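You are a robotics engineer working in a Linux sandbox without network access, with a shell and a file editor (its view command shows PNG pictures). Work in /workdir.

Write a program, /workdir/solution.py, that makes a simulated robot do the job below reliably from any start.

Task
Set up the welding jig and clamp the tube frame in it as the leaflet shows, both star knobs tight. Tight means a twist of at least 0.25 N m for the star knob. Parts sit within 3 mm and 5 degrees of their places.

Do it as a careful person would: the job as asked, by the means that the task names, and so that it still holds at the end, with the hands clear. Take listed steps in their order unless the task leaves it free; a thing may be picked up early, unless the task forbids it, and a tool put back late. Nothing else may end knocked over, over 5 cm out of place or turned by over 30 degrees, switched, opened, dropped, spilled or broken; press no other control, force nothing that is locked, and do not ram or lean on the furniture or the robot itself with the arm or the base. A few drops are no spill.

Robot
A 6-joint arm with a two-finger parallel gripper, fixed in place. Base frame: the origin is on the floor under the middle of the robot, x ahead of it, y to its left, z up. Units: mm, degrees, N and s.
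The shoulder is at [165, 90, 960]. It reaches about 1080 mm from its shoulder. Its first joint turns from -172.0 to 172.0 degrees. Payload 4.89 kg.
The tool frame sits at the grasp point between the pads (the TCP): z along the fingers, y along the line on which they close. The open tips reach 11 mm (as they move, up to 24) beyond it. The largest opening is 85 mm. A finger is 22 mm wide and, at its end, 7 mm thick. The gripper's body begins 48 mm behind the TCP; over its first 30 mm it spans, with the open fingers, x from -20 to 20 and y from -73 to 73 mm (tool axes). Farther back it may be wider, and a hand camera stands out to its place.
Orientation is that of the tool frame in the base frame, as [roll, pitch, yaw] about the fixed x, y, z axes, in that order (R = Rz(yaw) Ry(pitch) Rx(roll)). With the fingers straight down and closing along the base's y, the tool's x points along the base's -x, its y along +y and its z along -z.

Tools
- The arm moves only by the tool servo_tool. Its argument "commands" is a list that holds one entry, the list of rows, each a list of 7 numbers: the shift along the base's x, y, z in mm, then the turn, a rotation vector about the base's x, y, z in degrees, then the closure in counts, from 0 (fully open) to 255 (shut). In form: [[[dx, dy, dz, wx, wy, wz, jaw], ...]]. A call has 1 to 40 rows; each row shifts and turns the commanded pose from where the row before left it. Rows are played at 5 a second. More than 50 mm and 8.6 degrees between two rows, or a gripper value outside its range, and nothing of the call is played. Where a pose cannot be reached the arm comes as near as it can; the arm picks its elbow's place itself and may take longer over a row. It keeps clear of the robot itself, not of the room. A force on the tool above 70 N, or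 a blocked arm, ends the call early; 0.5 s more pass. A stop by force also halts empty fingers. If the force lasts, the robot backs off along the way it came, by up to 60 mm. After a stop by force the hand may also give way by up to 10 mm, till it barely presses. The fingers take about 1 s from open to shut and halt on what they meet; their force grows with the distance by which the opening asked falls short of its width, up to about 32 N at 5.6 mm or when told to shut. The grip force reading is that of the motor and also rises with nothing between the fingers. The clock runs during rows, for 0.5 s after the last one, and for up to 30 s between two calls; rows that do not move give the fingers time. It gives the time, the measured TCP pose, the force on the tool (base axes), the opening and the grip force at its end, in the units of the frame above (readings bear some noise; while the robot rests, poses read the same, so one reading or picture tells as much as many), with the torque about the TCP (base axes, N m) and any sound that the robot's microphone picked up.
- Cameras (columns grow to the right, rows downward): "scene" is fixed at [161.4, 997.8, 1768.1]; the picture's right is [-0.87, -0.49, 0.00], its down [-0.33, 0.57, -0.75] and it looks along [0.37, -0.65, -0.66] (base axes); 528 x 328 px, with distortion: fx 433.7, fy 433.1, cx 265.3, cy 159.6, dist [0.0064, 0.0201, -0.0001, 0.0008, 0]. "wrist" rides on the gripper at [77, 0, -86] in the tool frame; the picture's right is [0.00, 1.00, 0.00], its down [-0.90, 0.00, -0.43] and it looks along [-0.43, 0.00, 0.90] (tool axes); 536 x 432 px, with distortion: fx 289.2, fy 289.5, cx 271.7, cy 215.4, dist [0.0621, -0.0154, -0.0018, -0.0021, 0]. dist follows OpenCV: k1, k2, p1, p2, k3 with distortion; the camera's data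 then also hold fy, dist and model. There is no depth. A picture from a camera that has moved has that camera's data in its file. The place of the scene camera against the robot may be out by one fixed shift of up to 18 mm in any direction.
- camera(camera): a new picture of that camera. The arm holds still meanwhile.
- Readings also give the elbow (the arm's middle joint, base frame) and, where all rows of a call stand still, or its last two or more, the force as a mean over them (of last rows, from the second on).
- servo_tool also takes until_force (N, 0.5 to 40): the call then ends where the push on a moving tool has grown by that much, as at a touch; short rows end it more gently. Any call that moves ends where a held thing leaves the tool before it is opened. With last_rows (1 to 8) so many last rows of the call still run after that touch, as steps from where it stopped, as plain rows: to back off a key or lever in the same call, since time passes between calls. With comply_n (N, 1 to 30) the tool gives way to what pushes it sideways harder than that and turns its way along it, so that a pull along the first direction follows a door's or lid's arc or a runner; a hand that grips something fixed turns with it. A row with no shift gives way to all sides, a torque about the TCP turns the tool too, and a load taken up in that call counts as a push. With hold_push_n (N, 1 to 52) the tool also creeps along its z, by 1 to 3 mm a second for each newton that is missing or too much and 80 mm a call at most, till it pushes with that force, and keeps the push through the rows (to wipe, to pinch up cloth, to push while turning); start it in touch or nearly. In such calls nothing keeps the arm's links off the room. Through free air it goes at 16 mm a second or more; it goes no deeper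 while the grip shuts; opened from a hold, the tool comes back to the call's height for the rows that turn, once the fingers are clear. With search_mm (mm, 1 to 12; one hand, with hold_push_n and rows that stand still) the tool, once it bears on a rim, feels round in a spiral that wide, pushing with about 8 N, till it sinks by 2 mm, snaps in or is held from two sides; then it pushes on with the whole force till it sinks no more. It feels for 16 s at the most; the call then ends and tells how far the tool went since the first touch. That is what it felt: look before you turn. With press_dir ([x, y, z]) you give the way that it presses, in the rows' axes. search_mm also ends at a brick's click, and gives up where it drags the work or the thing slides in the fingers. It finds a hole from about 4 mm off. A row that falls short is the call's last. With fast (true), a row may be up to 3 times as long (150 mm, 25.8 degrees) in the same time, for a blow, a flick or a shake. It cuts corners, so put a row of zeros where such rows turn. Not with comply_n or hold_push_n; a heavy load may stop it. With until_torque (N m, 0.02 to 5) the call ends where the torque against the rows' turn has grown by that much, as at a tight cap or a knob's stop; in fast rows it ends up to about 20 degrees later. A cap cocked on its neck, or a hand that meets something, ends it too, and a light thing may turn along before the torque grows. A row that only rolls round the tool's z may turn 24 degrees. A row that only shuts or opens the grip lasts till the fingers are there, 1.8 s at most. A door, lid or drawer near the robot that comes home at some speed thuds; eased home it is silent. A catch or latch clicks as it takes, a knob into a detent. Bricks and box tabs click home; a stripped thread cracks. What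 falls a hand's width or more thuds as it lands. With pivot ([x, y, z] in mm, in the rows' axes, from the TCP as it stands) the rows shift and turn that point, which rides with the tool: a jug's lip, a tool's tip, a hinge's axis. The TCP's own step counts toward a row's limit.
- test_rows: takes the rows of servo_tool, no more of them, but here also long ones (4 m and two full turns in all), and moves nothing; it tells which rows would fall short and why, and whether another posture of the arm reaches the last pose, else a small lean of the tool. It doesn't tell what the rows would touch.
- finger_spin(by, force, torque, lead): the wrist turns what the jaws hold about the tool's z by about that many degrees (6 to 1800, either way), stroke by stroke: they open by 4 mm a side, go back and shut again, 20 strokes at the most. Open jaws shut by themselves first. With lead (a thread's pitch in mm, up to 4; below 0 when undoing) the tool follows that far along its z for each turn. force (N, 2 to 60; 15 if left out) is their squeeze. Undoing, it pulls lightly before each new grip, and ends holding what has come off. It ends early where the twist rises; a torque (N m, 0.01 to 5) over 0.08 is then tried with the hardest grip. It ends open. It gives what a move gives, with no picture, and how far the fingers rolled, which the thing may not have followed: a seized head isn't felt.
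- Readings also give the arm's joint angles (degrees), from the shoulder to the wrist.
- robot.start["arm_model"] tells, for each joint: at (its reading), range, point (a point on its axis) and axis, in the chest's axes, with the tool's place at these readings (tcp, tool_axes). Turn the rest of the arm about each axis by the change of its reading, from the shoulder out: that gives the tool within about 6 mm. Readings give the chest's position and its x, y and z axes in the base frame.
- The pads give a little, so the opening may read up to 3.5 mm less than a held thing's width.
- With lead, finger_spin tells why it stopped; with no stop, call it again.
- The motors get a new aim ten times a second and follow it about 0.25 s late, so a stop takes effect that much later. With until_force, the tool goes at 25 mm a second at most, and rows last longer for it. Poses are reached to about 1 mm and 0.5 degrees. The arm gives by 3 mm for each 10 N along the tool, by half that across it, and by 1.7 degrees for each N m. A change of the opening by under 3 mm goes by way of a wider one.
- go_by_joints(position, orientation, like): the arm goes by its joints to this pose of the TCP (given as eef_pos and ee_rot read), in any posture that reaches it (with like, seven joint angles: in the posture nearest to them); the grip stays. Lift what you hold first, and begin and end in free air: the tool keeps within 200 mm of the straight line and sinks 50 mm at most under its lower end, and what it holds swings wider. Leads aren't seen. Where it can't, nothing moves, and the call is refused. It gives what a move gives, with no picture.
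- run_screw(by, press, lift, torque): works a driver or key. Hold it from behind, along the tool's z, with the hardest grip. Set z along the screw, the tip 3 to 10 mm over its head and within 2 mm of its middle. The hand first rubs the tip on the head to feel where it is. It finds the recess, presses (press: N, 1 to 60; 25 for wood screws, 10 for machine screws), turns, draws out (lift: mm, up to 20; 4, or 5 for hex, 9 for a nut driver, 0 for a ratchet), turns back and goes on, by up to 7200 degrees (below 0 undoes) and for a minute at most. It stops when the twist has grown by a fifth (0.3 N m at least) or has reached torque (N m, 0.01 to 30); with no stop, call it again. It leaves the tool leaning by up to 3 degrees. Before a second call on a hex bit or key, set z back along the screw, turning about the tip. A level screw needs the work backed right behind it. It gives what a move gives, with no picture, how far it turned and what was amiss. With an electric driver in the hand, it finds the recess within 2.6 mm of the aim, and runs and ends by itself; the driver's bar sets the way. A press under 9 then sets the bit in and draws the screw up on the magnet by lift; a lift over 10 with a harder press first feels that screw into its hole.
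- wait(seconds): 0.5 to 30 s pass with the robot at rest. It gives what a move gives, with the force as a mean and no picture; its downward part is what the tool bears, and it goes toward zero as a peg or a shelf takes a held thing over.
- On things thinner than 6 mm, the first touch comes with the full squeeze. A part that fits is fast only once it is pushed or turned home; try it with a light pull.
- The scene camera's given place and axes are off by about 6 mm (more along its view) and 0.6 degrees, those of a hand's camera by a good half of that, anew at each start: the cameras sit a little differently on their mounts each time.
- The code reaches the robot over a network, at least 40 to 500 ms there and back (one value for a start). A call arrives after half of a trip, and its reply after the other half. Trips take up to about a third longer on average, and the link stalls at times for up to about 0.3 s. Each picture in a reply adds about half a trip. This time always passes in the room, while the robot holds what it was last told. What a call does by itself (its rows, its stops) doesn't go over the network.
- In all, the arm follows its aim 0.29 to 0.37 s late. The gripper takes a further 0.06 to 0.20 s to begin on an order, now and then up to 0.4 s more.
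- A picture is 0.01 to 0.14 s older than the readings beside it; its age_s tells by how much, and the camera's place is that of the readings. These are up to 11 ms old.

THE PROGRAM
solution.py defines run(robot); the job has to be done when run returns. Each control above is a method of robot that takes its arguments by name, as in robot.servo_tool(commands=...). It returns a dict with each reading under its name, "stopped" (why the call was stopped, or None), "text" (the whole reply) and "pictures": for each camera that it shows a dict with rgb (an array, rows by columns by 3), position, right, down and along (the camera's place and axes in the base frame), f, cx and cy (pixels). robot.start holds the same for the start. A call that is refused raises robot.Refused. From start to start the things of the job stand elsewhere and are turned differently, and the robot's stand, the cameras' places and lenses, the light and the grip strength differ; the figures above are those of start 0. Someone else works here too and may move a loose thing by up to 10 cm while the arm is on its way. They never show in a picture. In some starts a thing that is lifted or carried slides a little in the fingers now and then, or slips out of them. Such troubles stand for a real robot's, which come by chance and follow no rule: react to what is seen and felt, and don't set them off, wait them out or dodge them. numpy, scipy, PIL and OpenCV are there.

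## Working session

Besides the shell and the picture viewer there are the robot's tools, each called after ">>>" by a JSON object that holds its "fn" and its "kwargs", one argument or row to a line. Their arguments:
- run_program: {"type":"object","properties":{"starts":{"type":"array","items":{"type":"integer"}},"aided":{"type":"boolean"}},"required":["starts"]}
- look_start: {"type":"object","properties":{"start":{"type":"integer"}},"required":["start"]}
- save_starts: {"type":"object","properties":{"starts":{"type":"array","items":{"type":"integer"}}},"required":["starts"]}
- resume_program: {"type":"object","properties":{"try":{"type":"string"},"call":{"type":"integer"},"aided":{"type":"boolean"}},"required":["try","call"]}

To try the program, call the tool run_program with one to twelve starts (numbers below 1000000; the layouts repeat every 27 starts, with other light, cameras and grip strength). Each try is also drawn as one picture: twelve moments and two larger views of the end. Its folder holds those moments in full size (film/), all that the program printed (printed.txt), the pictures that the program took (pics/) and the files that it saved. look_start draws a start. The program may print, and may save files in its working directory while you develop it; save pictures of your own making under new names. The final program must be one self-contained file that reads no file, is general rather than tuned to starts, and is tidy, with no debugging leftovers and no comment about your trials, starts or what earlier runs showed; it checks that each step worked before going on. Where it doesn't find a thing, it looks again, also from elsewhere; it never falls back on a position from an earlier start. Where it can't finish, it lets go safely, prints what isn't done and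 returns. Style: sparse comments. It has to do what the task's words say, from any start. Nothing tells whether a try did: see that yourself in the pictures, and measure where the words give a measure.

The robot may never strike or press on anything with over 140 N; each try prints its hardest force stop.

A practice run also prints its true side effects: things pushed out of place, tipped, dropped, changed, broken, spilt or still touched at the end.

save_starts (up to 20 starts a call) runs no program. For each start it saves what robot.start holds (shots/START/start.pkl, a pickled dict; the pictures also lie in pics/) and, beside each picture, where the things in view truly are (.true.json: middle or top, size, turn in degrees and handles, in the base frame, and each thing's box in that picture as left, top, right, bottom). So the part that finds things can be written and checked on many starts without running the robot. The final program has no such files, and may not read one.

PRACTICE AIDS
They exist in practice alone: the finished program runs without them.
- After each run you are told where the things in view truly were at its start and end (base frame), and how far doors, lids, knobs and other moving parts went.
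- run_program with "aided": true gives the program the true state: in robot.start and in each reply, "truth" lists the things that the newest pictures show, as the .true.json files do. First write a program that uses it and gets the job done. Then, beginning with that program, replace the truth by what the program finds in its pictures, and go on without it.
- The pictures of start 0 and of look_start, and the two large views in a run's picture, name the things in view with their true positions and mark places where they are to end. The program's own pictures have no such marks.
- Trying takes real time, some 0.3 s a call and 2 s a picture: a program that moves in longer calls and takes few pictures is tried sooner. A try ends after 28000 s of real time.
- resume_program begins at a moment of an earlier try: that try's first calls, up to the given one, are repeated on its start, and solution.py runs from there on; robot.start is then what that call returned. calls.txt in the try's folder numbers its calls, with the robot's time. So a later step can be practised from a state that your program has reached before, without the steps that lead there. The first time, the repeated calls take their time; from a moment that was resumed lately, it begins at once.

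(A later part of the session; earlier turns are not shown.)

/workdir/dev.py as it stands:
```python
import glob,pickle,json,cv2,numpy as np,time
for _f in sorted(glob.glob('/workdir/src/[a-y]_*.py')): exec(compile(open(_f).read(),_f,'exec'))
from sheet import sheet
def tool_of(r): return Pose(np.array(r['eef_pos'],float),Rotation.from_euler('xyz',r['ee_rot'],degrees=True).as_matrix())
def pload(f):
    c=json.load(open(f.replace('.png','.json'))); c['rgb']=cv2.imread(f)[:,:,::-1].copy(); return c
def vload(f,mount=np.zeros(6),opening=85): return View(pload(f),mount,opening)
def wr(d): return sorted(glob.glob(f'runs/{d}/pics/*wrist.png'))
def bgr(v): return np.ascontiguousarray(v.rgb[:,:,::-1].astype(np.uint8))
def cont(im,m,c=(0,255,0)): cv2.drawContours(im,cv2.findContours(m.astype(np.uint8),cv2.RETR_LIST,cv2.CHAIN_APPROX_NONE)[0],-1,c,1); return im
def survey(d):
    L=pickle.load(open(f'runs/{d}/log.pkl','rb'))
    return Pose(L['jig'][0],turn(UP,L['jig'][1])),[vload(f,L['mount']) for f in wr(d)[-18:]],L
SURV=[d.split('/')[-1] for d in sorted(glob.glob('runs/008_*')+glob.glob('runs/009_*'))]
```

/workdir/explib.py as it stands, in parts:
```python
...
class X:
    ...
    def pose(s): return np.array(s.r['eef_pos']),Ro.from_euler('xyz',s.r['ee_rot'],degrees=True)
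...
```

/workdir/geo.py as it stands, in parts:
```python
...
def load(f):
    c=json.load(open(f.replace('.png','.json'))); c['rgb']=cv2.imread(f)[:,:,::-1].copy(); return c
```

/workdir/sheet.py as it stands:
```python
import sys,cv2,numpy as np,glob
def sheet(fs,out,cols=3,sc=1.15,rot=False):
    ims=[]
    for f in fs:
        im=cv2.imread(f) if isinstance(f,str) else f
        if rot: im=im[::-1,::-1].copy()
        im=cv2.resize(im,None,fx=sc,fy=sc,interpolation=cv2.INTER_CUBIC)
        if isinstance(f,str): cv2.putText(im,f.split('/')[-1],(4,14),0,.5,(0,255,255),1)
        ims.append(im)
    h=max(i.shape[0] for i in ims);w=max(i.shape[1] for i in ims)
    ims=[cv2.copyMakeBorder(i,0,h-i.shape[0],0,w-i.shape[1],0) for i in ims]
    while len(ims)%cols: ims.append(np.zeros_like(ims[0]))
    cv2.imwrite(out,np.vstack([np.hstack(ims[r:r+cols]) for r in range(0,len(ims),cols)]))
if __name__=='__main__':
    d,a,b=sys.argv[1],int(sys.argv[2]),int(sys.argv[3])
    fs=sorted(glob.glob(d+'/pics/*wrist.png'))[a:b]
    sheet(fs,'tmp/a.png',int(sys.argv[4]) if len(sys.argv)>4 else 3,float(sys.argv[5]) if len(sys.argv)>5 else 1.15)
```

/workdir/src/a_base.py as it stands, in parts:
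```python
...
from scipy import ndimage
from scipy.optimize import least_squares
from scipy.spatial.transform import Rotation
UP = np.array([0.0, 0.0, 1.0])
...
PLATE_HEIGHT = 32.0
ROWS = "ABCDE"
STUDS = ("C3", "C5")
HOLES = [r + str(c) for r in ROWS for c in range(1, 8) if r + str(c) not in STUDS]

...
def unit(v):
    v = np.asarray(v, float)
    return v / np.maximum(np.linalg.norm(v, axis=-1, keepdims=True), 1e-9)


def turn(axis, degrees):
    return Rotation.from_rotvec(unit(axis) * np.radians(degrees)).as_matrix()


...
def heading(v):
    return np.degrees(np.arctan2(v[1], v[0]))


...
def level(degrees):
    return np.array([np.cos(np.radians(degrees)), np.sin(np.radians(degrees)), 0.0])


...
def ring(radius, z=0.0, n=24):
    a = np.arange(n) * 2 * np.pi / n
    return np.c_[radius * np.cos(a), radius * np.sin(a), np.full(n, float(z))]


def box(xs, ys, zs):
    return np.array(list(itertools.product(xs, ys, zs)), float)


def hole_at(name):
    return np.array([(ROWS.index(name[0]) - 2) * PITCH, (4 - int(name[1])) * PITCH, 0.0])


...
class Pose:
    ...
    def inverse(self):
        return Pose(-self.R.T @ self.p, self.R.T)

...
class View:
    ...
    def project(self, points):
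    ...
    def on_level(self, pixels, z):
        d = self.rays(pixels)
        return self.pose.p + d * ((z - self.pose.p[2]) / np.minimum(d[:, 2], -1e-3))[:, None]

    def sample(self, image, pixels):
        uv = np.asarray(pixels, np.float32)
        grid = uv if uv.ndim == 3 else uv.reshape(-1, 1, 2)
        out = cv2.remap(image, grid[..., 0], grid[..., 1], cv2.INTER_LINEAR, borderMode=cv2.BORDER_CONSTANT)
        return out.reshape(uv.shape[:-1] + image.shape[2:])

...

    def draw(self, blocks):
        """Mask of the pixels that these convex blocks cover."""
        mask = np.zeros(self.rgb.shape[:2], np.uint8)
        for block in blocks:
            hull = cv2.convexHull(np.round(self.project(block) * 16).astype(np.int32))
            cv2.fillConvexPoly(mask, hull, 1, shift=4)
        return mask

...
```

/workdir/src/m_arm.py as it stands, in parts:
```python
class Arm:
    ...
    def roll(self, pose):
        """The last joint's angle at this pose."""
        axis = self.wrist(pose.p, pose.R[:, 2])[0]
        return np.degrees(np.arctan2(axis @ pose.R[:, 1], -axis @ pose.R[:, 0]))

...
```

View /workdir/tmp/a.png

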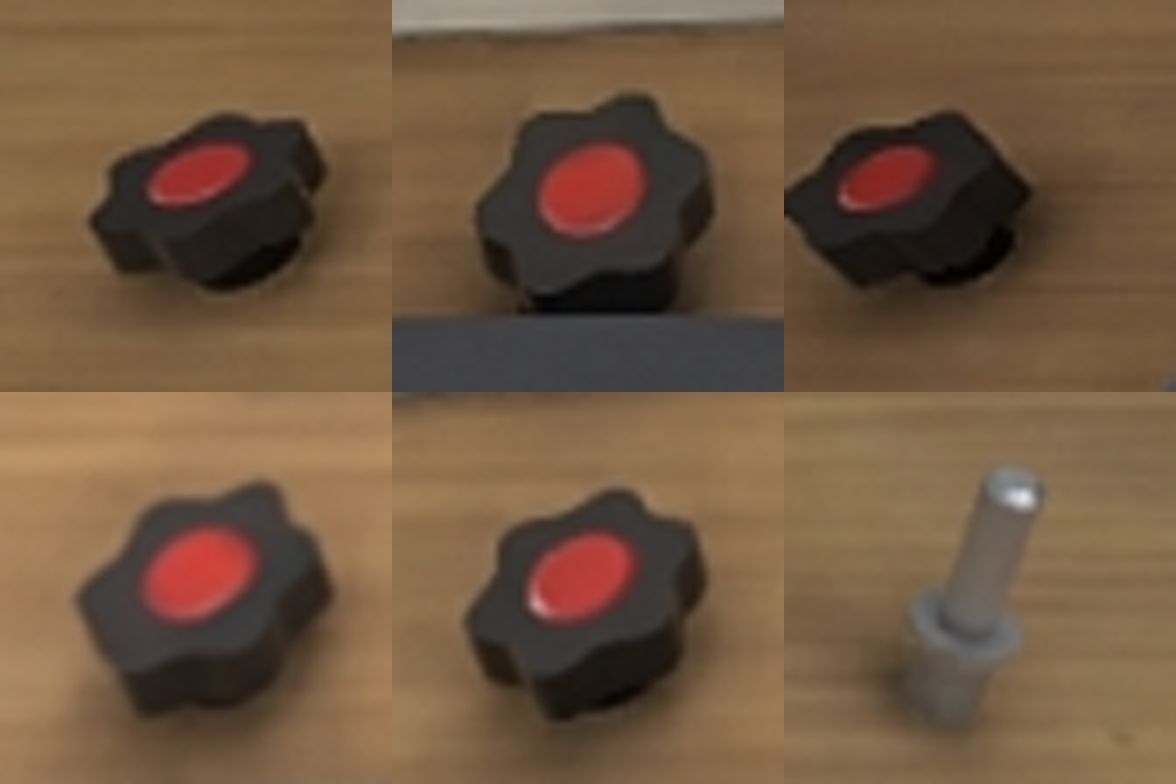

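View /workdir/tmp/b.png

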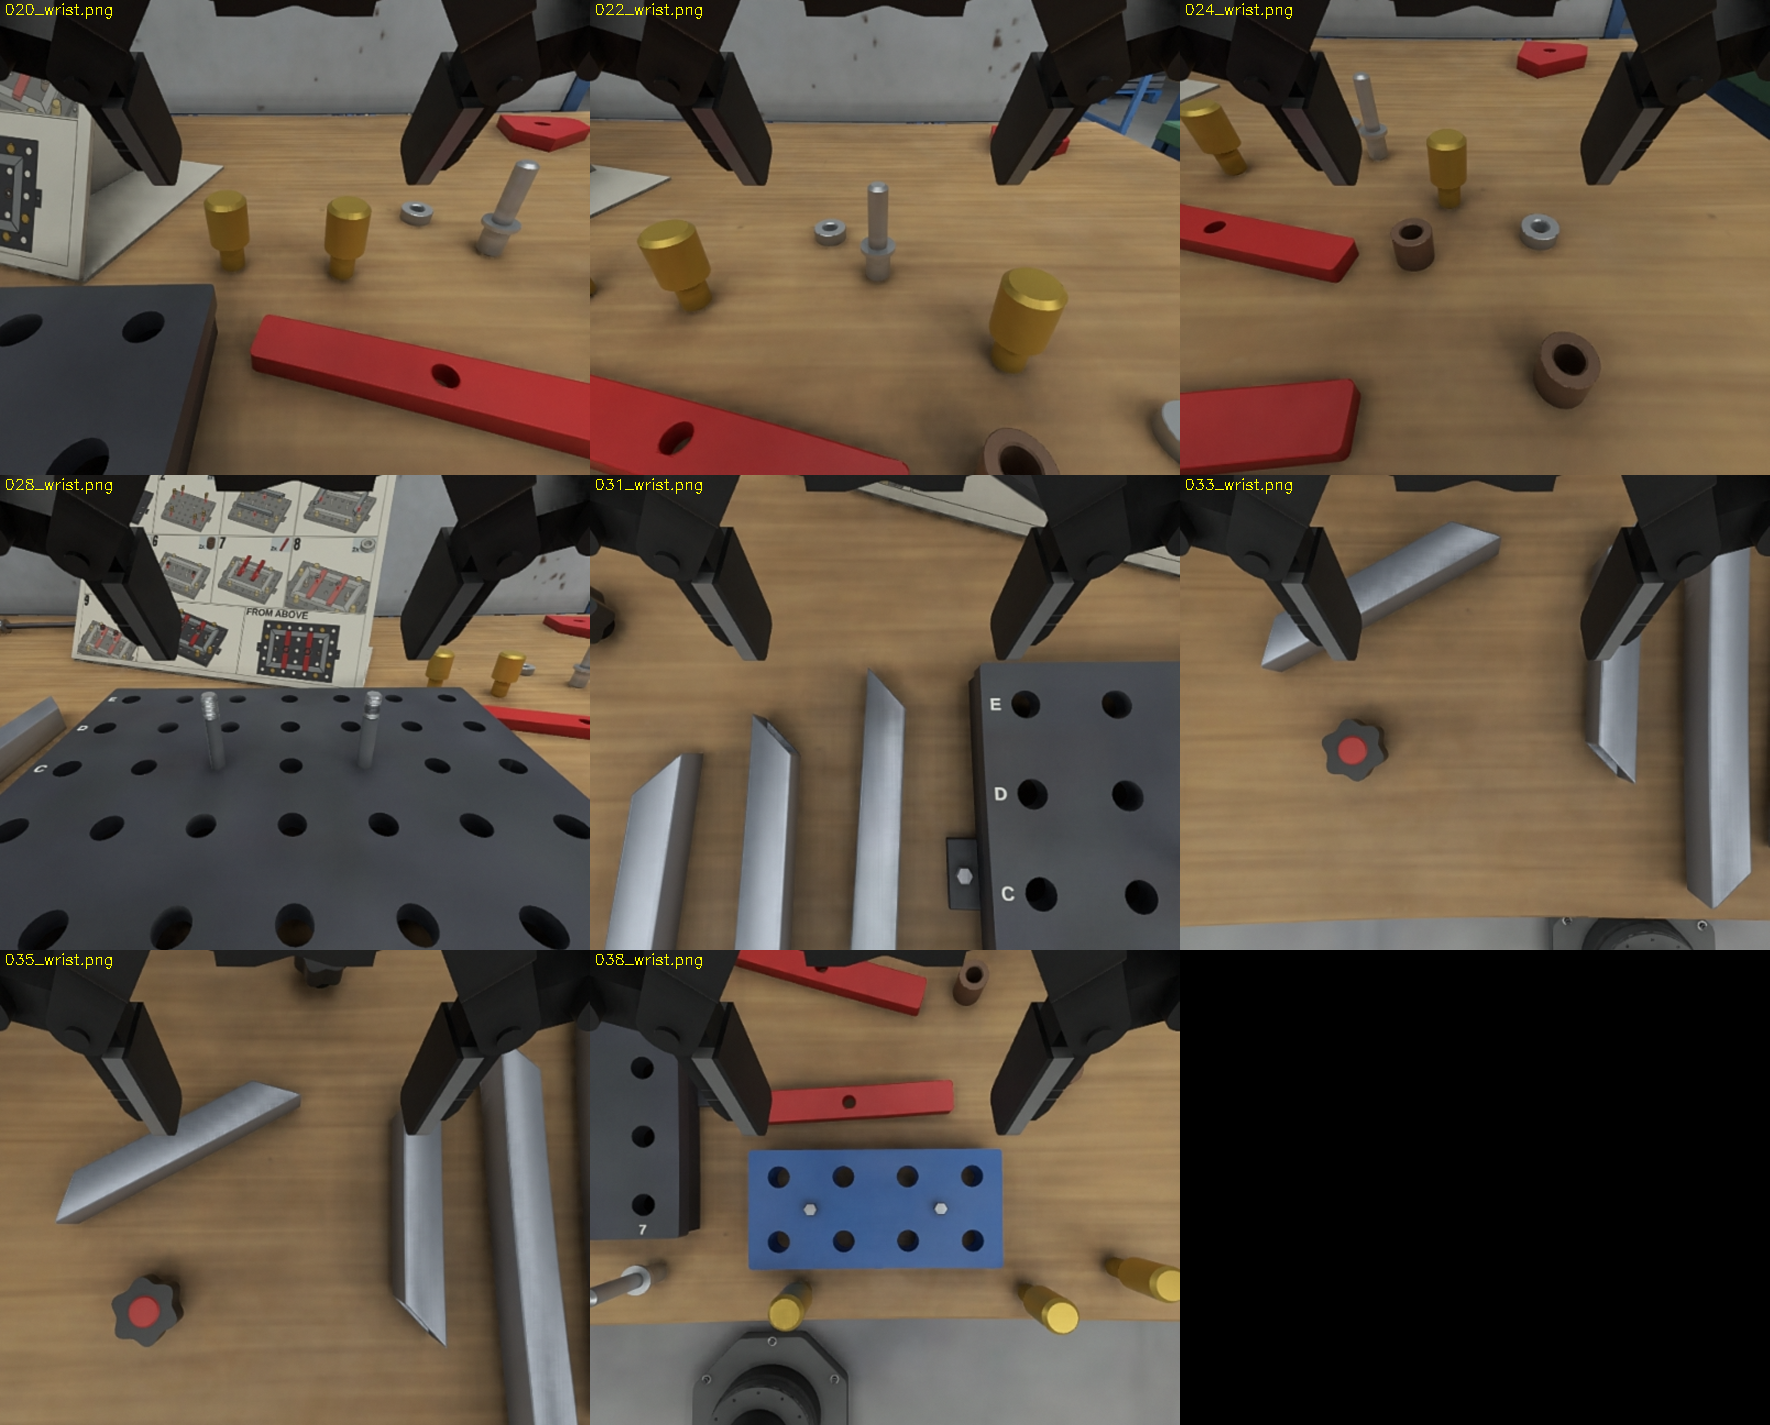

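```bash
cd /workdir; sed -i 's/^from scipy.optimize import least_squares/from scipy.optimize import least_squares\nfrom scipy.spatial import ConvexHull/' src/a_base.py
cat > src/c_kinds.py <<'E'

def lathe(*profile):
    """Convex block turned from (radius, height) pairs."""
    return np.vstack([ring(radius, z) for radius, z in profile])


def skin(blocks, spacing):
    """Points spread over the surface of these convex blocks."""
    points = []
    for block in blocks:
        for a, b, c in block[ConvexHull(block).simplices]:
            n = int(max(np.linalg.norm(b - a), np.linalg.norm(c - a), np.linalg.norm(c - b)) / spacing * 1.5) + 1
            i, j = np.nonzero(np.add.outer(np.arange(n + 1), np.arange(n + 1)) <= n)
            points.append(a + np.outer(i / n, b - a) + np.outer(j / n, c - a))
    points = np.vstack(points)
    return points[np.unique(np.round(points / spacing), axis=0, return_index=True)[1]]


class Kind:
    """A rigid shape made of convex blocks. Its origin is in the middle of its underside, as it is mounted."""

    def __init__(self, name, colour, blocks, period=0.0, tips=(), spacing=3.0):
        self.name, self.colour, self.blocks = name, colour, blocks
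        self.period = period
        self.cloud = skin(blocks, spacing)
        self.low, self.high = self.cloud.min(0), self.cloud.max(0)
        self.height = self.high[2]
        self.middle = (self.low + self.high) / 2
        self.planes = [ConvexHull(block).equations for block in blocks]
        self.rests = [np.eye(3)] + [turn(axis, degrees) for axis, degrees in tips]


def tube(name, length):
    """A mitred square tube along x, with its long face toward +y."""
    ends = [box((-half, half), (y,), (0, 25)) for half, y in ((length / 2, 12.5), (length / 2 - 25, -12.5))]
    return Kind(name, "steel", [np.vstack(ends)], 360.0, [(X, 90), (X, -90)])


def star_blocks():
    lobe = np.vstack([lathe((5.0, 13), (5.0, 26)) + [15, 0, 0], box((6,), (-10, 10), (13, 26))])
    return [lathe((11, 0), (11, 13)), lathe((16, 13), (16, 26))] + [lobe @ turn(UP, 60 * i).T for i in range(6)]


X, Y = np.eye(3)[:2]
STOP = Kind("stop pin", "brass", [lathe((6.5, 0), (7.75, 2), (7.75, 20)), lathe((12.4, 20), (12.4, 49.5), (10.2, 52))],
            tips=[(Y, 90), (Y, 180)])
LOCATOR = Kind("locating pin", "steel", [lathe((6.5, 0), (7.8, 2), (7.8, 20)), lathe((11, 20), (11, 24)),
                                         lathe((5.7, 24), (5.7, 64), (4.2, 66))], tips=[(Y, 97), (Y, 80)])
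BARREL = Kind("hinge barrel", "rust", [lathe((11.5, 0), (11.5, 22))], tips=[(Y, 90)])
WASHER = Kind("washer", "steel", [lathe((12, 0), (12, 10))], tips=[(Y, 90)])
KNOB = Kind("star knob", "knob", star_blocks(), 60.0)
CLAMP = Kind("bridge clamp", "red", [box((-85, 85), (-12.5, 12.5), (0, 12))], 180.0, [(X, 90)])
LONG_TUBE, SHORT_TUBE = tube("long tube", 274.0), tube("short tube", 174.0)
KINDS = (STOP, LONG_TUBE, SHORT_TUBE, LOCATOR, BARREL, CLAMP, WASHER, KNOB)

PLATE = Kind("plate", None, [box((-125, 125), (-175, 175), (-PLATE_HEIGHT, 0)),
                             box((-20, 20), (-200, 200), (-PLATE_HEIGHT, -PLATE_HEIGHT + 10))], spacing=5.0)
STUD = Kind("stud", None, [lathe((5, 0), (5, 55))])
RACK = Kind("rack", "blue", [box((-46, 46), (-98, 98), (0, 22))], 180.0, spacing=4.0)
SHEET = box((-3, 3), (-215, 215), (0, 305)) @ turn(Y, 31).T
LEAFLET = Kind("leaflet", None, [SHEET, box((0, 200), (-215, 215), (0, 4))], spacing=10.0)


@dataclass(eq=False)
class Thing:
    kind: Kind
    pose: Pose
    quality: float = 0.0

    @property
    def centre(self):
        return self.pose(self.kind.middle)

    @property
    def upright(self):
        return self.pose.R[2, 2] > 0.98

    def blocks(self):
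        return [self.pose(block) for block in self.kind.blocks]

    def cloud(self):
        return self.pose(self.kind.cloud)

    def covers(self, point, margin=0.0):
        """Whether the point lies over this thing's footprint."""
        local = self.pose.inverse()(point)
        return np.all((local > self.kind.low - margin)[:2] & (local < self.kind.high + margin)[:2])

    def hides(self, eye, points):
        """Which of the points lie behind this thing, seen from eye."""
        back = self.pose.inverse()
        eye, points = back(eye), back(points)
        hidden = np.zeros(len(points), bool)
        for planes in self.kind.planes:
            gap = planes[:, :3] @ eye + planes[:, 3] + 0.3
            rate = (points - eye) @ planes[:, :3].T
            cross = -gap / np.where(np.abs(rate) < 1e-9, 1e-9, rate)
            hidden |= np.where(rate < 0, cross, 0).max(1) < np.minimum(np.where(rate >= 0, cross, 1).min(1), 1)
        return hidden

    def outline(self, view, spacing=2.5):
        """Points on the thing's silhouette in this view, their pixels and the outward normals there."""
        hulls, points, normals, owner = [], [], [], []
        for block in self.blocks():
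            pixels = view.project(block)
            order = cv2.convexHull(pixels.astype(np.float32), returnPoints=False)[:, 0]
            corners, flat = block[order], pixels[order]
            sides = np.roll(flat, -1, 0) - flat
            outward = unit(np.c_[sides[:, 1], -sides[:, 0]])
            run = np.r_[0, np.cumsum(np.linalg.norm(sides, axis=1) + 1e-9)]
            at = np.linspace(0, run[-1], int(np.clip(run[-1] / spacing, 12, 160)), endpoint=False)
            side = np.searchsorted(run, at, "right") - 1
            share = (at - run[side]) / (run[side + 1] - run[side])
            points.append(corners[side] + share[:, None] * (np.roll(corners, -1, 0) - corners)[side])
            normals.append(outward[side])
            owner.append(np.full(len(at), len(hulls)))
            hulls.append((outward, np.sum(outward * flat, 1)))
        points, normals, owner = np.vstack(points), np.vstack(normals), np.concatenate(owner)
        pixels = view.project(points)
        keep = np.ones(len(points), bool)
        for i, (outward, offsets) in enumerate(hulls):
            keep &= (owner == i) | (((pixels + normals) @ outward.T - offsets).max(1) > 0)
        return points[keep], pixels[keep], normals[keep]
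E
cat > src/d_find.py <<'E'

def chroma(rgb):
    smooth = cv2.GaussianBlur(rgb, (0, 0), 0.7) + 4.0
    return np.log(smooth[..., [0, 2]] / smooth[..., 1:2])


def wood_tone(view, guess=(0.24, -0.33), spread=0.2):
    """The bench top's chroma in this picture."""
    tones, tone = chroma(view.rgb)[view.clear > 0][::5], np.array(guess)
    for width in (spread, 0.08):
        near = np.abs(tones - tone).max(1) < width
        if near.sum() > 1500:
            tone = np.median(tones[near], 0)
    return tone


def colour_evidence(view, wood):
    """For each colour, a map from -1 (not of that colour) to 1."""
    red, blue = np.moveaxis(chroma(view.rgb) - wood_tone(view, wood, 0.08), 2, 0)
    grey = (blue * -wood[1] - red * wood[0]) / (wood @ wood)
    maps = {"brass": np.minimum((-blue - 0.25) / 0.15, (0.5 - red) / 0.15),
            "red": (red - 0.45) / 0.25,
            "rust": np.minimum.reduce([(red + blue - 0.12) / 0.08, (0.45 - red) / 0.1, (red + 0.04) / 0.05]),
            "steel": np.minimum((grey - 0.3) / 0.2, (2.0 - grey) / 0.3),
            "blue": (grey - 2.0) / 0.5}
    maps["knob"] = np.maximum.reduce([maps["red"], maps["steel"], maps["rust"]])
    return {name: np.clip(values, -1, 1).astype(np.float32) for name, values in maps.items()}


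def twisted(pose, about, twist):
    """The pose shifted by twist[:3] and turned about a point by the rotation vector twist[3:] (degrees)."""
    spin = Rotation.from_rotvec(twist[3:], degrees=True).as_matrix()
    return Pose(about + spin @ (pose.p - about) + twist[:3], spin @ pose.R)


def align(thing, views, freedoms, measure, reaches, stiffness=0.05):
    """Moves the thing along these twists till its outline lies on the edges that measure() finds."""
    freedoms, total = np.array(freedoms, float), np.zeros(len(freedoms))
    for reach in reaches:
        slopes, offsets, weights = [], [], []
        for view in views:
            points, pixels, normals = thing.outline(view)
            offset, weight = measure(view, points, pixels, normals, reach)
            moves = freedoms[:, None, :3] + np.cross(np.radians(freedoms[:, None, 3:]), points - thing.centre)
            slopes.append(np.sum((view.project(points + 0.1 * moves) - pixels) * normals, 2).T * 10)
            offsets.append(offset)
            weights.append(weight)
        slopes, offsets, weights = np.vstack(slopes), np.concatenate(offsets), np.concatenate(weights)
        step = np.zeros(len(freedoms))
        for scale in (reach, reach / 2, reach / 4, reach / 4):
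            trust = weights / (1 + ((offsets - slopes @ step) / scale) ** 2)
            step = np.linalg.solve(slopes.T * trust @ slopes + np.eye(len(step)) * stiffness,
                                   slopes.T * trust @ offsets - stiffness * total)
        total += step
        thing.pose = twisted(thing.pose, thing.centre, step @ freedoms)
    return total


def resting_freedoms(thing):
    """The ways in which a thing that rests on a level surface can move and look different."""
    round_from_above = not thing.kind.period and abs(thing.pose.R[2, 2]) > 0.98
    return np.eye(6)[[0, 1] if round_from_above else [0, 1, 5]]


class Finder:
    """Explains the coloured patches in a set of pictures by known shapes."""

    def __init__(self, bench, views, known=()):
        self.bench, self.views = bench, views
        self.maps = {view: bench.evidence(view) for view in views}
        for thing in known:
            self.explain(thing)

    def explain(self, thing):
        for view in self.showing(thing):
            covered = cv2.dilate(view.draw(thing.blocks()), np.ones((5, 5))) > 0
            for values in self.maps[view].values():
                values[covered] = 0

    def showing(self, thing):
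        return [view for view in self.views if view.frames(thing.pose(thing.kind.cloud[::23])).any()]

    def visible(self, view, points):
        return ~np.any([fixed.hides(view.pose.p, points) for fixed in self.bench.solids], 0)

    def transitions(self, colour):
        def measure(view, points, pixels, normals, reach):
            steps = np.arange(-reach - 2.0, reach + 2.01, 0.5)
            values = view.sample(self.maps[view][colour], pixels[:, None] + normals[:, None] * steps[None, :, None])
            drop = -ndimage.gaussian_filter1d(values, 2.0, axis=1, order=1)
            best = 4 + np.argmax((drop * np.exp(-0.3 * (steps / reach) ** 2))[:, 4:-4], 1)
            rows = np.arange(len(pixels))
            inner, outer = values[rows, best - 4], values[rows, best + 4]
            window = np.maximum(drop[rows[:, None], best[:, None] + np.arange(-3, 4)], 1e-6) ** 2
            offset = steps[best] + 0.5 * (window @ np.arange(-3, 4)) / window.sum(1)
            return offset, np.clip(np.minimum(inner, -outer) * 2, 0, 1) * self.visible(view, points)
        return measure

    def judge(self, thing):
        """How well the outline fits (0 to 1), how much of it the best view shows, and the area it explains."""
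        good = counted = shown = gain = 0.0
        for view in self.showing(thing):
            values = self.maps[view][thing.kind.colour]
            points, pixels, normals = thing.outline(view)
            inner, outer = view.sample(values, pixels - 1.8 * normals), view.sample(values, pixels + 2.2 * normals)
            known = (np.abs(inner) > 0.01) & (np.abs(outer) > 0.01) & self.visible(view, points)
            good += np.sum(known & (inner > 0) & (outer < 0))
            counted += known.sum()
            shown = max(shown, known.mean())
            gain += values[view.draw(thing.blocks()) > 0].sum()
        return good / max(counted, 1), shown, gain

    def guess(self, view, pixel, kind, rest, floor):
        """The pose of this kind, in this rest on this level, that best covers the patch round the pixel."""
        points = kind.cloud[::len(kind.cloud) // 70] @ rest.T
        lift = floor - (kind.cloud @ rest[2]).min()
        span = kind.high - kind.low
        long_side = np.argmax(span) if kind.period else 2
        along = np.linspace(-0.45, 0.45, int(span[long_side] / 7) + 2)
        spine = (kind.middle + np.outer(along, span * np.eye(3)[long_side])) @ rest.T
        period = kind.period if rest[2, 2] > 0.98 else 360.0 if kind.period or rest[2, 2] > -0.98 else 0.0
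        yaws = np.arange(0, max(period, 1), 4.0 if span.max() > 100 else 15.0)
        spins = Rotation.from_rotvec(np.outer(yaws, UP), degrees=True).as_matrix()
        hits = view.on_level(np.tile(pixel, (len(spine), 1)), lift + spine[:, 2])
        origins = hits[None] - np.einsum("yij,sj->ysi", spins, spine)
        cloud = origins[:, :, None] + np.einsum("yij,pj->ypi", spins, points)[:, None]
        score = view.sample(self.maps[view][kind.colour], view.project(cloud.reshape(-1, len(points), 3))).mean(1)
        yaw, place = np.unravel_index(np.argmax(score), origins.shape[:2])
        return Thing(kind, Pose(origins[yaw, place], spins[yaw] @ rest), score.max())

    def fit(self, thing, reaches=(6, 4, 3, 2)):
        views = self.showing(thing)
        if views:
            align(thing, views, resting_freedoms(thing), self.transitions(thing.kind.colour), reaches)
        thing.quality, shown, gain = self.judge(thing)
        return gain * thing.quality ** 3 if thing.quality > 0.62 and shown > 0.45 else 0.0

    def identify(self, view, pixel, radius, kinds):
        """The thing that best explains the patch of this radius (mm) round the pixel, or None."""
        best, best_worth = None, 0.0
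        for kind in kinds:
            sides = np.sort(kind.high - kind.low)
            if not 0.22 * sides[0] < radius < 1.2 * sides[1] or view.sample(self.maps[view][kind.colour], [pixel])[0] <= 0:
                continue
            for rest, floor in itertools.product(kind.rests, self.bench.floors(view, pixel, kind)):
                thing = self.guess(view, pixel, kind, rest, floor)
                if thing.quality < 0.3 or not self.bench.bears(thing, floor):
                    continue
                flip = Thing(kind, twisted(thing.pose, thing.centre, 180.0 * np.eye(6)[5]))
                for thing in [thing, flip] if kind.period == 360 or abs(rest[2, 2]) < 0.5 else [thing]:
                    worth = self.fit(thing) * (1.0 if thing.upright else 0.85)
                    if worth > best_worth:
                        best, best_worth = thing, worth
        return best

    def patches(self, colours):
        """(radius in mm, view, pixel, colour) of the middles of all patches, the well seen ones first."""
        found = []
        for view, colour in itertools.product(self.views, colours):
            values = self.maps[view][colour]
            depth = cv2.distanceTransform(cv2.morphologyEx((values > 0).astype(np.uint8), cv2.MORPH_CLOSE, np.ones((3, 3))),
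                                          cv2.DIST_L2, 5)
            peaks = np.argwhere((depth == ndimage.maximum_filter(depth, 15)) & (depth > 2.4))
            taken = []
            for row, column in peaks:
                if all(np.hypot(row - r, column - c) > 12 for r, c in taken):
                    taken.append((row, column))
                    pixel = np.array([column, row], float)
                    distance = np.linalg.norm(view.on_level([pixel], self.bench.table + 15)[0] - view.pose.p)
                    found.append((depth[row, column] * distance / view.focal[0], distance, view, pixel, colour))
        return sorted(found, key=lambda patch: -patch[0] / patch[1])

    def find(self, kinds):
        things = []
        for radius, _, view, pixel, colour in self.patches({kind.colour for kind in kinds} - {"knob"}):
            if view.sample(self.maps[view][colour], [pixel])[0] > 0:
                thing = self.identify(view, pixel, radius, kinds)
                if thing:
                    things.append(thing)
                    self.explain(thing)
        return things
E
cat > src/e_bench.py <<'E'

class Bench:
    """What is known of the work place: the fixed things, the loose parts and the parts already mounted."""

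    def __init__(self, jig, wood):
        self.jig, self.wood = jig, wood
        self.table = jig.p[2] - PLATE_HEIGHT
        self.plate = Thing(PLATE, jig)
        self.studs = [Thing(STUD, jig @ Pose(hole_at(name))) for name in STUDS]
        self.solids = [self.plate]
        self.rack = self.leaflet = None
        self.loose, self.mounted = [], []

    def evidence(self, view):
        maps = colour_evidence(view, self.wood)
        top = view.draw_area(self.jig, *WORK_AREA, -PLATE_HEIGHT)
        plate = cv2.dilate(view.draw_bent(self.plate.blocks()), np.ones((3, 3))) > 0
        if plate.any():
            shade = cv2.GaussianBlur(view.rgb.mean(2), (0, 0), 0.7)
            bright = np.clip((shade / np.median(shade[plate]) - 1.4) / 0.2, -0.5, 1)
            maps["steel"][plate] = np.minimum(maps["steel"], bright)[plate]
            maps["knob"][plate] = np.maximum(maps["red"], 0)[plate]
        for name in ("steel", "knob", "blue"):
            maps[name][top == 0] = 0
        unknown = cv2.dilate(view.draw_bent([block for thing in self.studs + [self.leaflet] if thing for block in thing.blocks()]),
                             np.ones((7, 7))) | (1 - view.clear)
        for values in maps.values():
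            values[unknown > 0] = 0
        return maps

    def floors(self, view, pixel, kind):
        """Heights on which a thing seen at this pixel may rest."""
        levels = [self.table]
        for solid in self.solids:
            top = solid.pose.p[2] + solid.kind.height
            if solid.covers(view.on_level([pixel], top + 10)[0], 15):
                levels += [top, top - 20] if kind in (STOP, LOCATOR) else [top]
        return levels

    def bears(self, thing, floor):
        """Whether something holds this thing up at that level."""
        x, y, _ = self.jig.inverse()(thing.centre)
        for solid in self.solids:
            if solid.covers(thing.centre, 0 if floor > self.table else -26):
                depth = solid.pose.p[2] + solid.kind.height - floor
                return abs(depth) < 0.5 or (abs(depth - 20) < 0.5 and thing.upright)
        return floor == self.table and WORK_AREA[0][0] < x < WORK_AREA[0][1] and abs(y) < WORK_AREA[1][1]

    def find_leaflet(self, view):
        """Places the leaflet by its lower edge and sides, where bright paper meets the bench top."""
        steel = colour_evidence(view, self.wood)["steel"]
        shade = view.rgb.mean(2)
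        paper = np.where(shade > 0.9 * np.median(shade[(steel < 0) & (view.clear > 0)]), steel, np.minimum(steel, 0))
        paper = cv2.GaussianBlur(paper * view.clear, (0, 0), 1.0)
        slope = turn(Y, 31) @ UP
        foot = np.outer(np.linspace(-205, 205, 24), Y)
        inner = np.vstack([foot + 6 * slope] + [np.outer(np.linspace(10, 70, 6), slope) + s * 209 * Y for s in (-1, 1)])
        outer = np.vstack([foot - 6 * X] + [np.outer(np.linspace(10, 70, 6), slope) + s * 223 * Y for s in (-1, 1)])
        best, places = None, box(np.arange(140, 400, 4.0), np.arange(-240, 240, 6.0), (-PLATE_HEIGHT,))
        for yaw in np.arange(-35, 35.1, 1.5):
            score = sum(sign * view.sample(paper, view.project(self.jig(places[:, None] + points @ turn(UP, yaw).T))).mean(1)
                        for sign, points in ((0.5, inner), (-0.5, outer)))
            if best is None or score.max() > best.quality:
                best = Thing(LEAFLET, self.jig @ Pose(places[np.argmax(score)], turn(UP, yaw)), score.max())
        return best
E
python - <<'E'
import re
s=open('/workdir/src/a_base.py').read()
s=s.replace('''    def draw(self, blocks):''','''    def frames(self, points):
        """Which of the points fall within the picture."""
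        pixels = self.project(points)
        ahead = (points - self.pose.p) @ self.pose.R[:, 2] > 20
        return ahead & np.all((pixels > 0) & (pixels < self.size), -1)

    def sight(self):
        """The direction of each pixel's ray."""
        coarse = np.mgrid[0:self.size[1] + 8:8, 0:self.size[0] + 8:8][::-1].transpose(1, 2, 0)
        rays = self.rays(coarse).reshape(coarse.shape[:2] + (3,)).astype(np.float32)
        return self.sample(rays, np.mgrid[0:self.size[1], 0:self.size[0]][::-1].transpose(1, 2, 0) / 8)

    def cover(self, things):
        """Mask of the pixels whose rays meet one of these large things."""
        rays = self.sight()[::2, ::2]
        ends = self.pose.p + 3000 * rays.reshape(-1, 3)
        hit = np.any([thing.hides(self.pose.p, ends) for thing in things], 0).reshape(rays.shape[:2])
        return cv2.resize(hit.astype(np.uint8), tuple(map(int, self.size)), interpolation=cv2.INTER_NEAREST)

    def draw(self, blocks):''')
s=s.replace('STUDS = ("C3", "C5")','STUDS = ("C3", "C5")\nWORK_AREA = ((-196.0, 400.0), (-680.0, 680.0))')
open('/workdir/src/a_base.py','w').write(s)
s=open('/workdir/src/e_bench.py').read()
s=s.replace('view.draw_area(self.jig, *WORK_AREA, -PLATE_HEIGHT)','view.cover([Thing(BENCH_TOP, self.jig)])').replace('view.draw_bent(self.plate.blocks())','view.cover([self.plate])')
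s=s.replace('''cv2.dilate(view.draw_bent([block for thing in self.studs + [self.leaflet] if thing for block in thing.blocks()]),
                             np.ones((7, 7))) | (1 - view.clear)''','''view.draw([stud.blocks()[0] for stud in self.studs if view.frames(stud.cloud()).any()])
        unknown = cv2.dilate(unknown | view.cover([self.leaflet]), np.ones((7, 7))) | (1 - view.clear)''')
open('/workdir/src/e_bench.py','w').write(s)
s=open('/workdir/src/c_kinds.py').read()
s=s.replace('STUD = Kind(','BENCH_TOP = Kind("bench top", None, [box(*WORK_AREA, (-PLATE_HEIGHT - 1, -PLATE_HEIGHT))], spacing=100.0)\nSTUD = Kind(')
s=s.replace("self.planes = [ConvexHull(block).equations for block in blocks]","self.planes = [np.unique(ConvexHull(block).equations.round(6), axis=0) for block in blocks]")
open('/workdir/src/c_kinds.py','w').write(s)
E
cat > t5.py <<'E'
from dev import *
ims=[]
for d in SURV:
    jig,V,L=survey(d)
    B=Bench(jig,wood_tone(V[-9])); t=time.time()
    lf=B.find_leaflet(V[-11]); q=jig.inverse()@lf.pose
    print(d,B.wood.round(2),q.p.round(),round(heading(q.R[:,0]),1),round(lf.quality,2),round(time.time()-t,1))
    im=cont(bgr(V[-11]),V[-11].cover([lf]))[::-1,::-1].copy(); ims.append(im[:330])
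sheet(ims,'tmp/a.png',3,1)
E
python t5.py
```

```text
008_start5 [ 0.26 -0.33] [240. -18. -32.] -6.5 0.86 5.5
008_start7 [ 0.29 -0.39] [288.  42. -32.] -5.0 0.83 4.7
009_start1 [ 0.24 -0.27] [276.  60. -32.] 10.0 0.98 4.4
009_start12 [ 0.22 -0.27] [248. 108. -32.] -0.5 0.97 4.5
009_start13 [ 0.24 -0.32] [276.  12. -32.] 10.0 0.97 4.5
009_start15 [ 0.25 -0.35] [212. -36. -32.] 2.5 0.99 4.3
009_start17 [ 0.24 -0.32] [268. -30. -32.] 8.5 0.98 4.4
009_start21 [ 0.27 -0.37] [280.  48. -32.] -2.0 0.98 4.6
009_start22 [ 0.21 -0.34] [280.  96. -32.] 2.5 0.98 4.3
009_start26 [ 0.23 -0.37] [280.   0. -32.] -3.5 0.97 4.2
009_start4 [ 0.26 -0.33] [288.  12. -32.] -8.0 0.96 3.9
009_start6 [ 0.21 -0.31] [280.  66. -32.] 5.5 0.95 4.7
```

View /workdir/tmp/a.png

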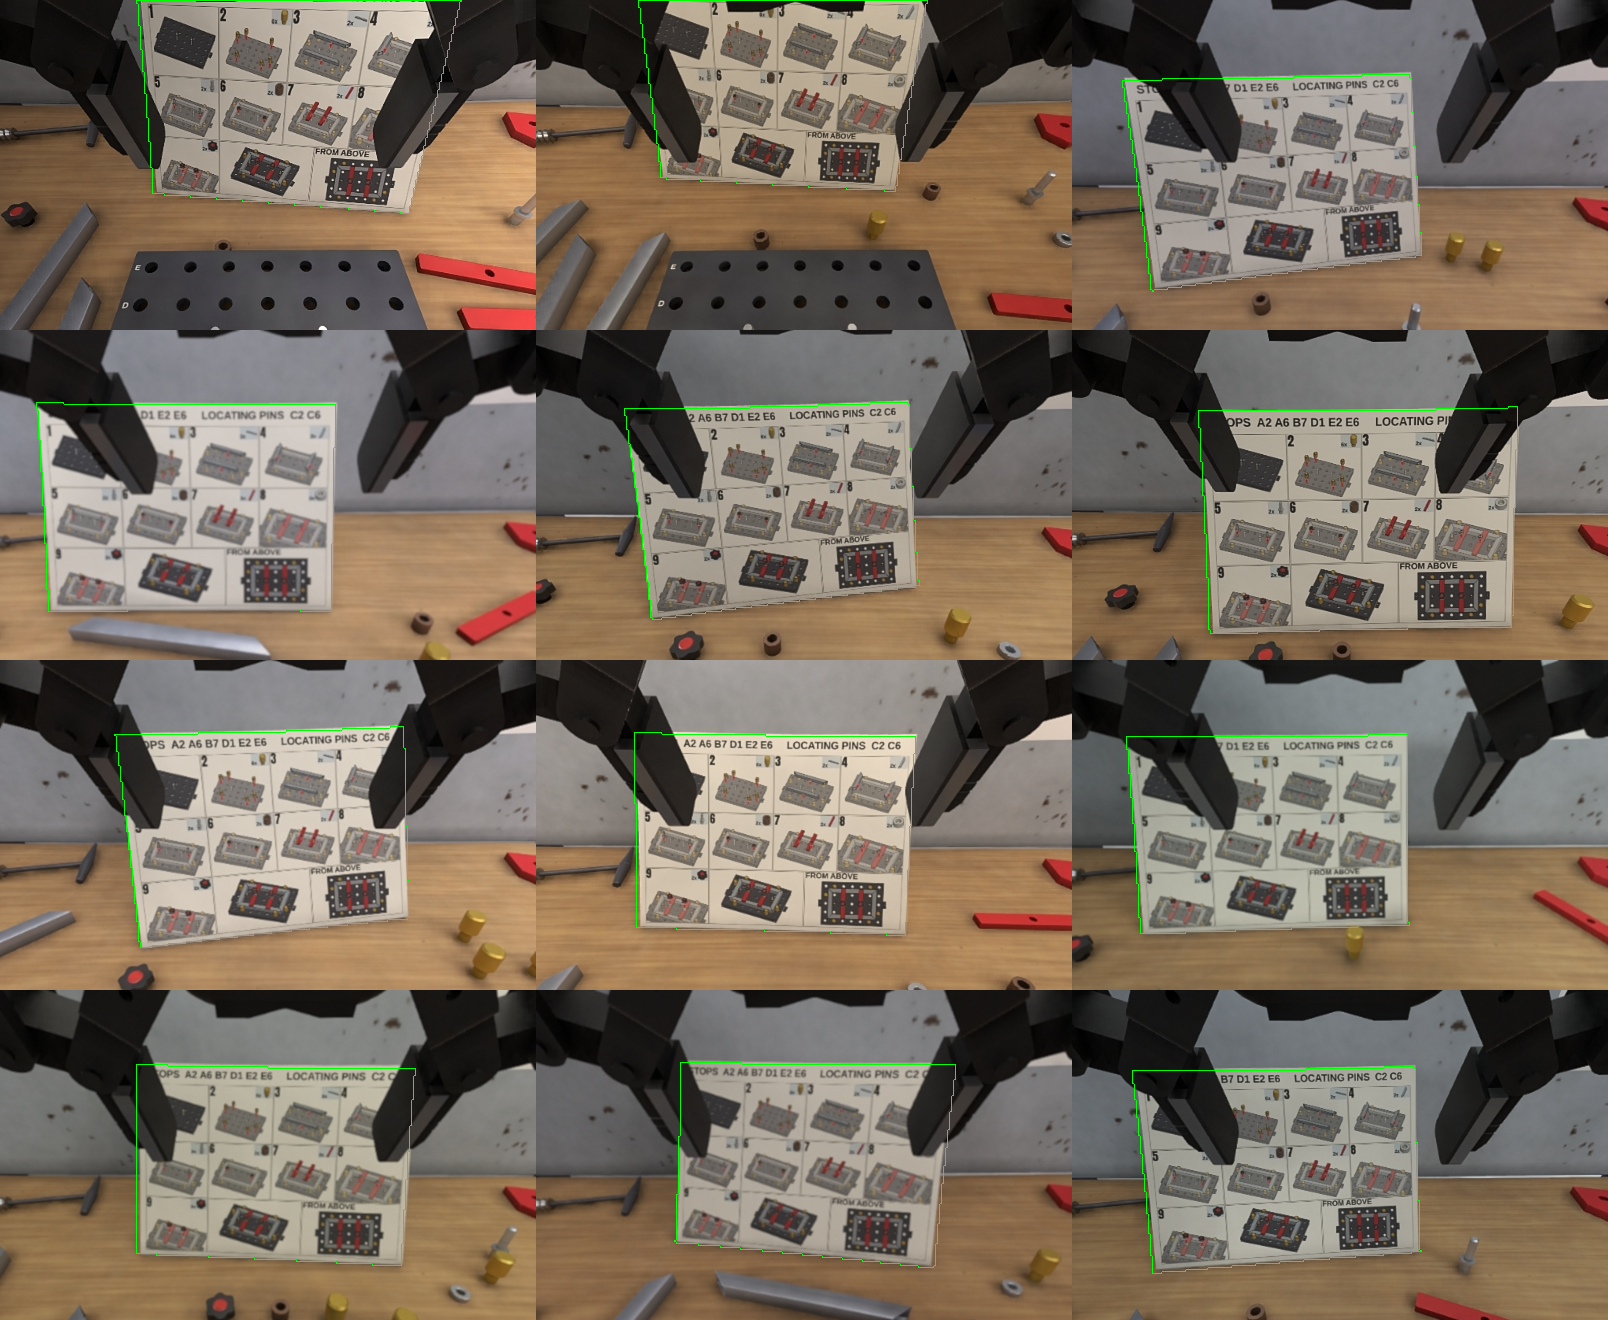

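```bash
cd /workdir; cat >> dev.py <<'E'
TN={'stop pin':'stop pin','long tube':'long frame tube','short tube':'short frame tube','locating pin':'locating pin','hinge barrel':'hinge barrel','bridge clamp':'bridge clamp','washer':'thick washer','star knob':'star knob'}
def overlay(v,things,c=(0,255,0)):
    im=cv2.resize(bgr(v),None,fx=2,fy=2,interpolation=cv2.INTER_CUBIC)
    for t in things:
        if v.frames(t.cloud()).any():
            for p in t.outline(v,3)[1]:
                q=(p*2+.5).round().astype(int)
                if 0<=q[0]<im.shape[1]-1 and 0<=q[1]<im.shape[0]-1: im[q[1]:q[1]+2,q[0]:q[0]+2]=c
    return im
E
cat > t6.py <<'E'
from dev import *
import sys,collections
for d in (sys.argv[1:] or SURV):
    jig,V,L=survey(d)
    B=Bench(jig,wood_tone(V[-9])); t=time.time()
    f=f'tmp/leaf_{d}.pkl'
    try: B.leaflet=Thing(LEAFLET,Pose(*pickle.load(open(f,'rb'))))
    except Exception: B.leaflet=B.find_leaflet(V[-11]); pickle.dump((B.leaflet.pose.p,B.leaflet.pose.R),open(f,'wb'))
    t=time.time(); F=Finder(B,V[-10:]); r=F.find([RACK]); t1=time.time()-t
    B.solids+=r[:1]
    T=F.find(KINDS)
    q=jig.inverse()@r[0].pose
    print(d,len(r),q.p.round(1),round(r[0].quality,2),dict(collections.Counter(t.kind.name for t in T)).values(),len(T),'t',round(t1,1),round(time.time()-t,1))
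    tr=[x for x in L['truth'] if x]; tr=tr[-1] if tr else json.load(open(f"shots/{d.split('start')[1]}/pics/000_scene.true.json"))['things']
    out=[]
    for x in tr:
        c=[t for t in T if TN[t.kind.name]==x['name']]
        if x['name'] not in TN.values(): continue
        e=min([t.centre-x['centre'] for t in c] or [np.ones(3)*999],key=np.linalg.norm)
        if np.linalg.norm(e)>1.8: out.append((x['name'],x['centre'],e.round(1).tolist()))
    print('  ',out,[(t.kind.name,t.centre.round().tolist(),round(t.quality,2),t.upright) for t in T if t.quality<.8 or not t.upright])
    if sys.argv[1:]: sheet([overlay(v,T+r) for v in V[-10:]],'tmp/a.png',3,.6)
E
python t6.py
```

```text
Traceback (most recent call last):
  File "/workdir/t6.py", line 12, in <module>
    q=jig.inverse()@r[0].pose
                    ~^^^
IndexError: list index out of range
```

```bash
cd /workdir; cat > t7.py <<'E'
from dev import *
import sys
d,i=sys.argv[1],int(sys.argv[2])
jig,V,L=survey(d)
B=Bench(jig,wood_tone(V[-9])); B.leaflet=B.find_leaflet(V[-11])
v=V[i]; M=B.evidence(v)
r,b=np.moveaxis(chroma(v.rgb)-B.wood,2,0); g=(b*-B.wood[1]-r*B.wood[0])/(B.wood@B.wood)
print(np.percentile(g[g>1.6],[10,50,90]))
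ims=[bgr(v)]+[cv2.putText(np.dstack([(m*127+127).astype(np.uint8)]*3),k,(5,20),0,.7,(0,255,255),2) for k,m in M.items()]
sheet(ims,'tmp/a.png',3,1)
E
python t7.py 008_start5 -4
```

```text
[2.01112814 2.13955998 2.28308902]
```

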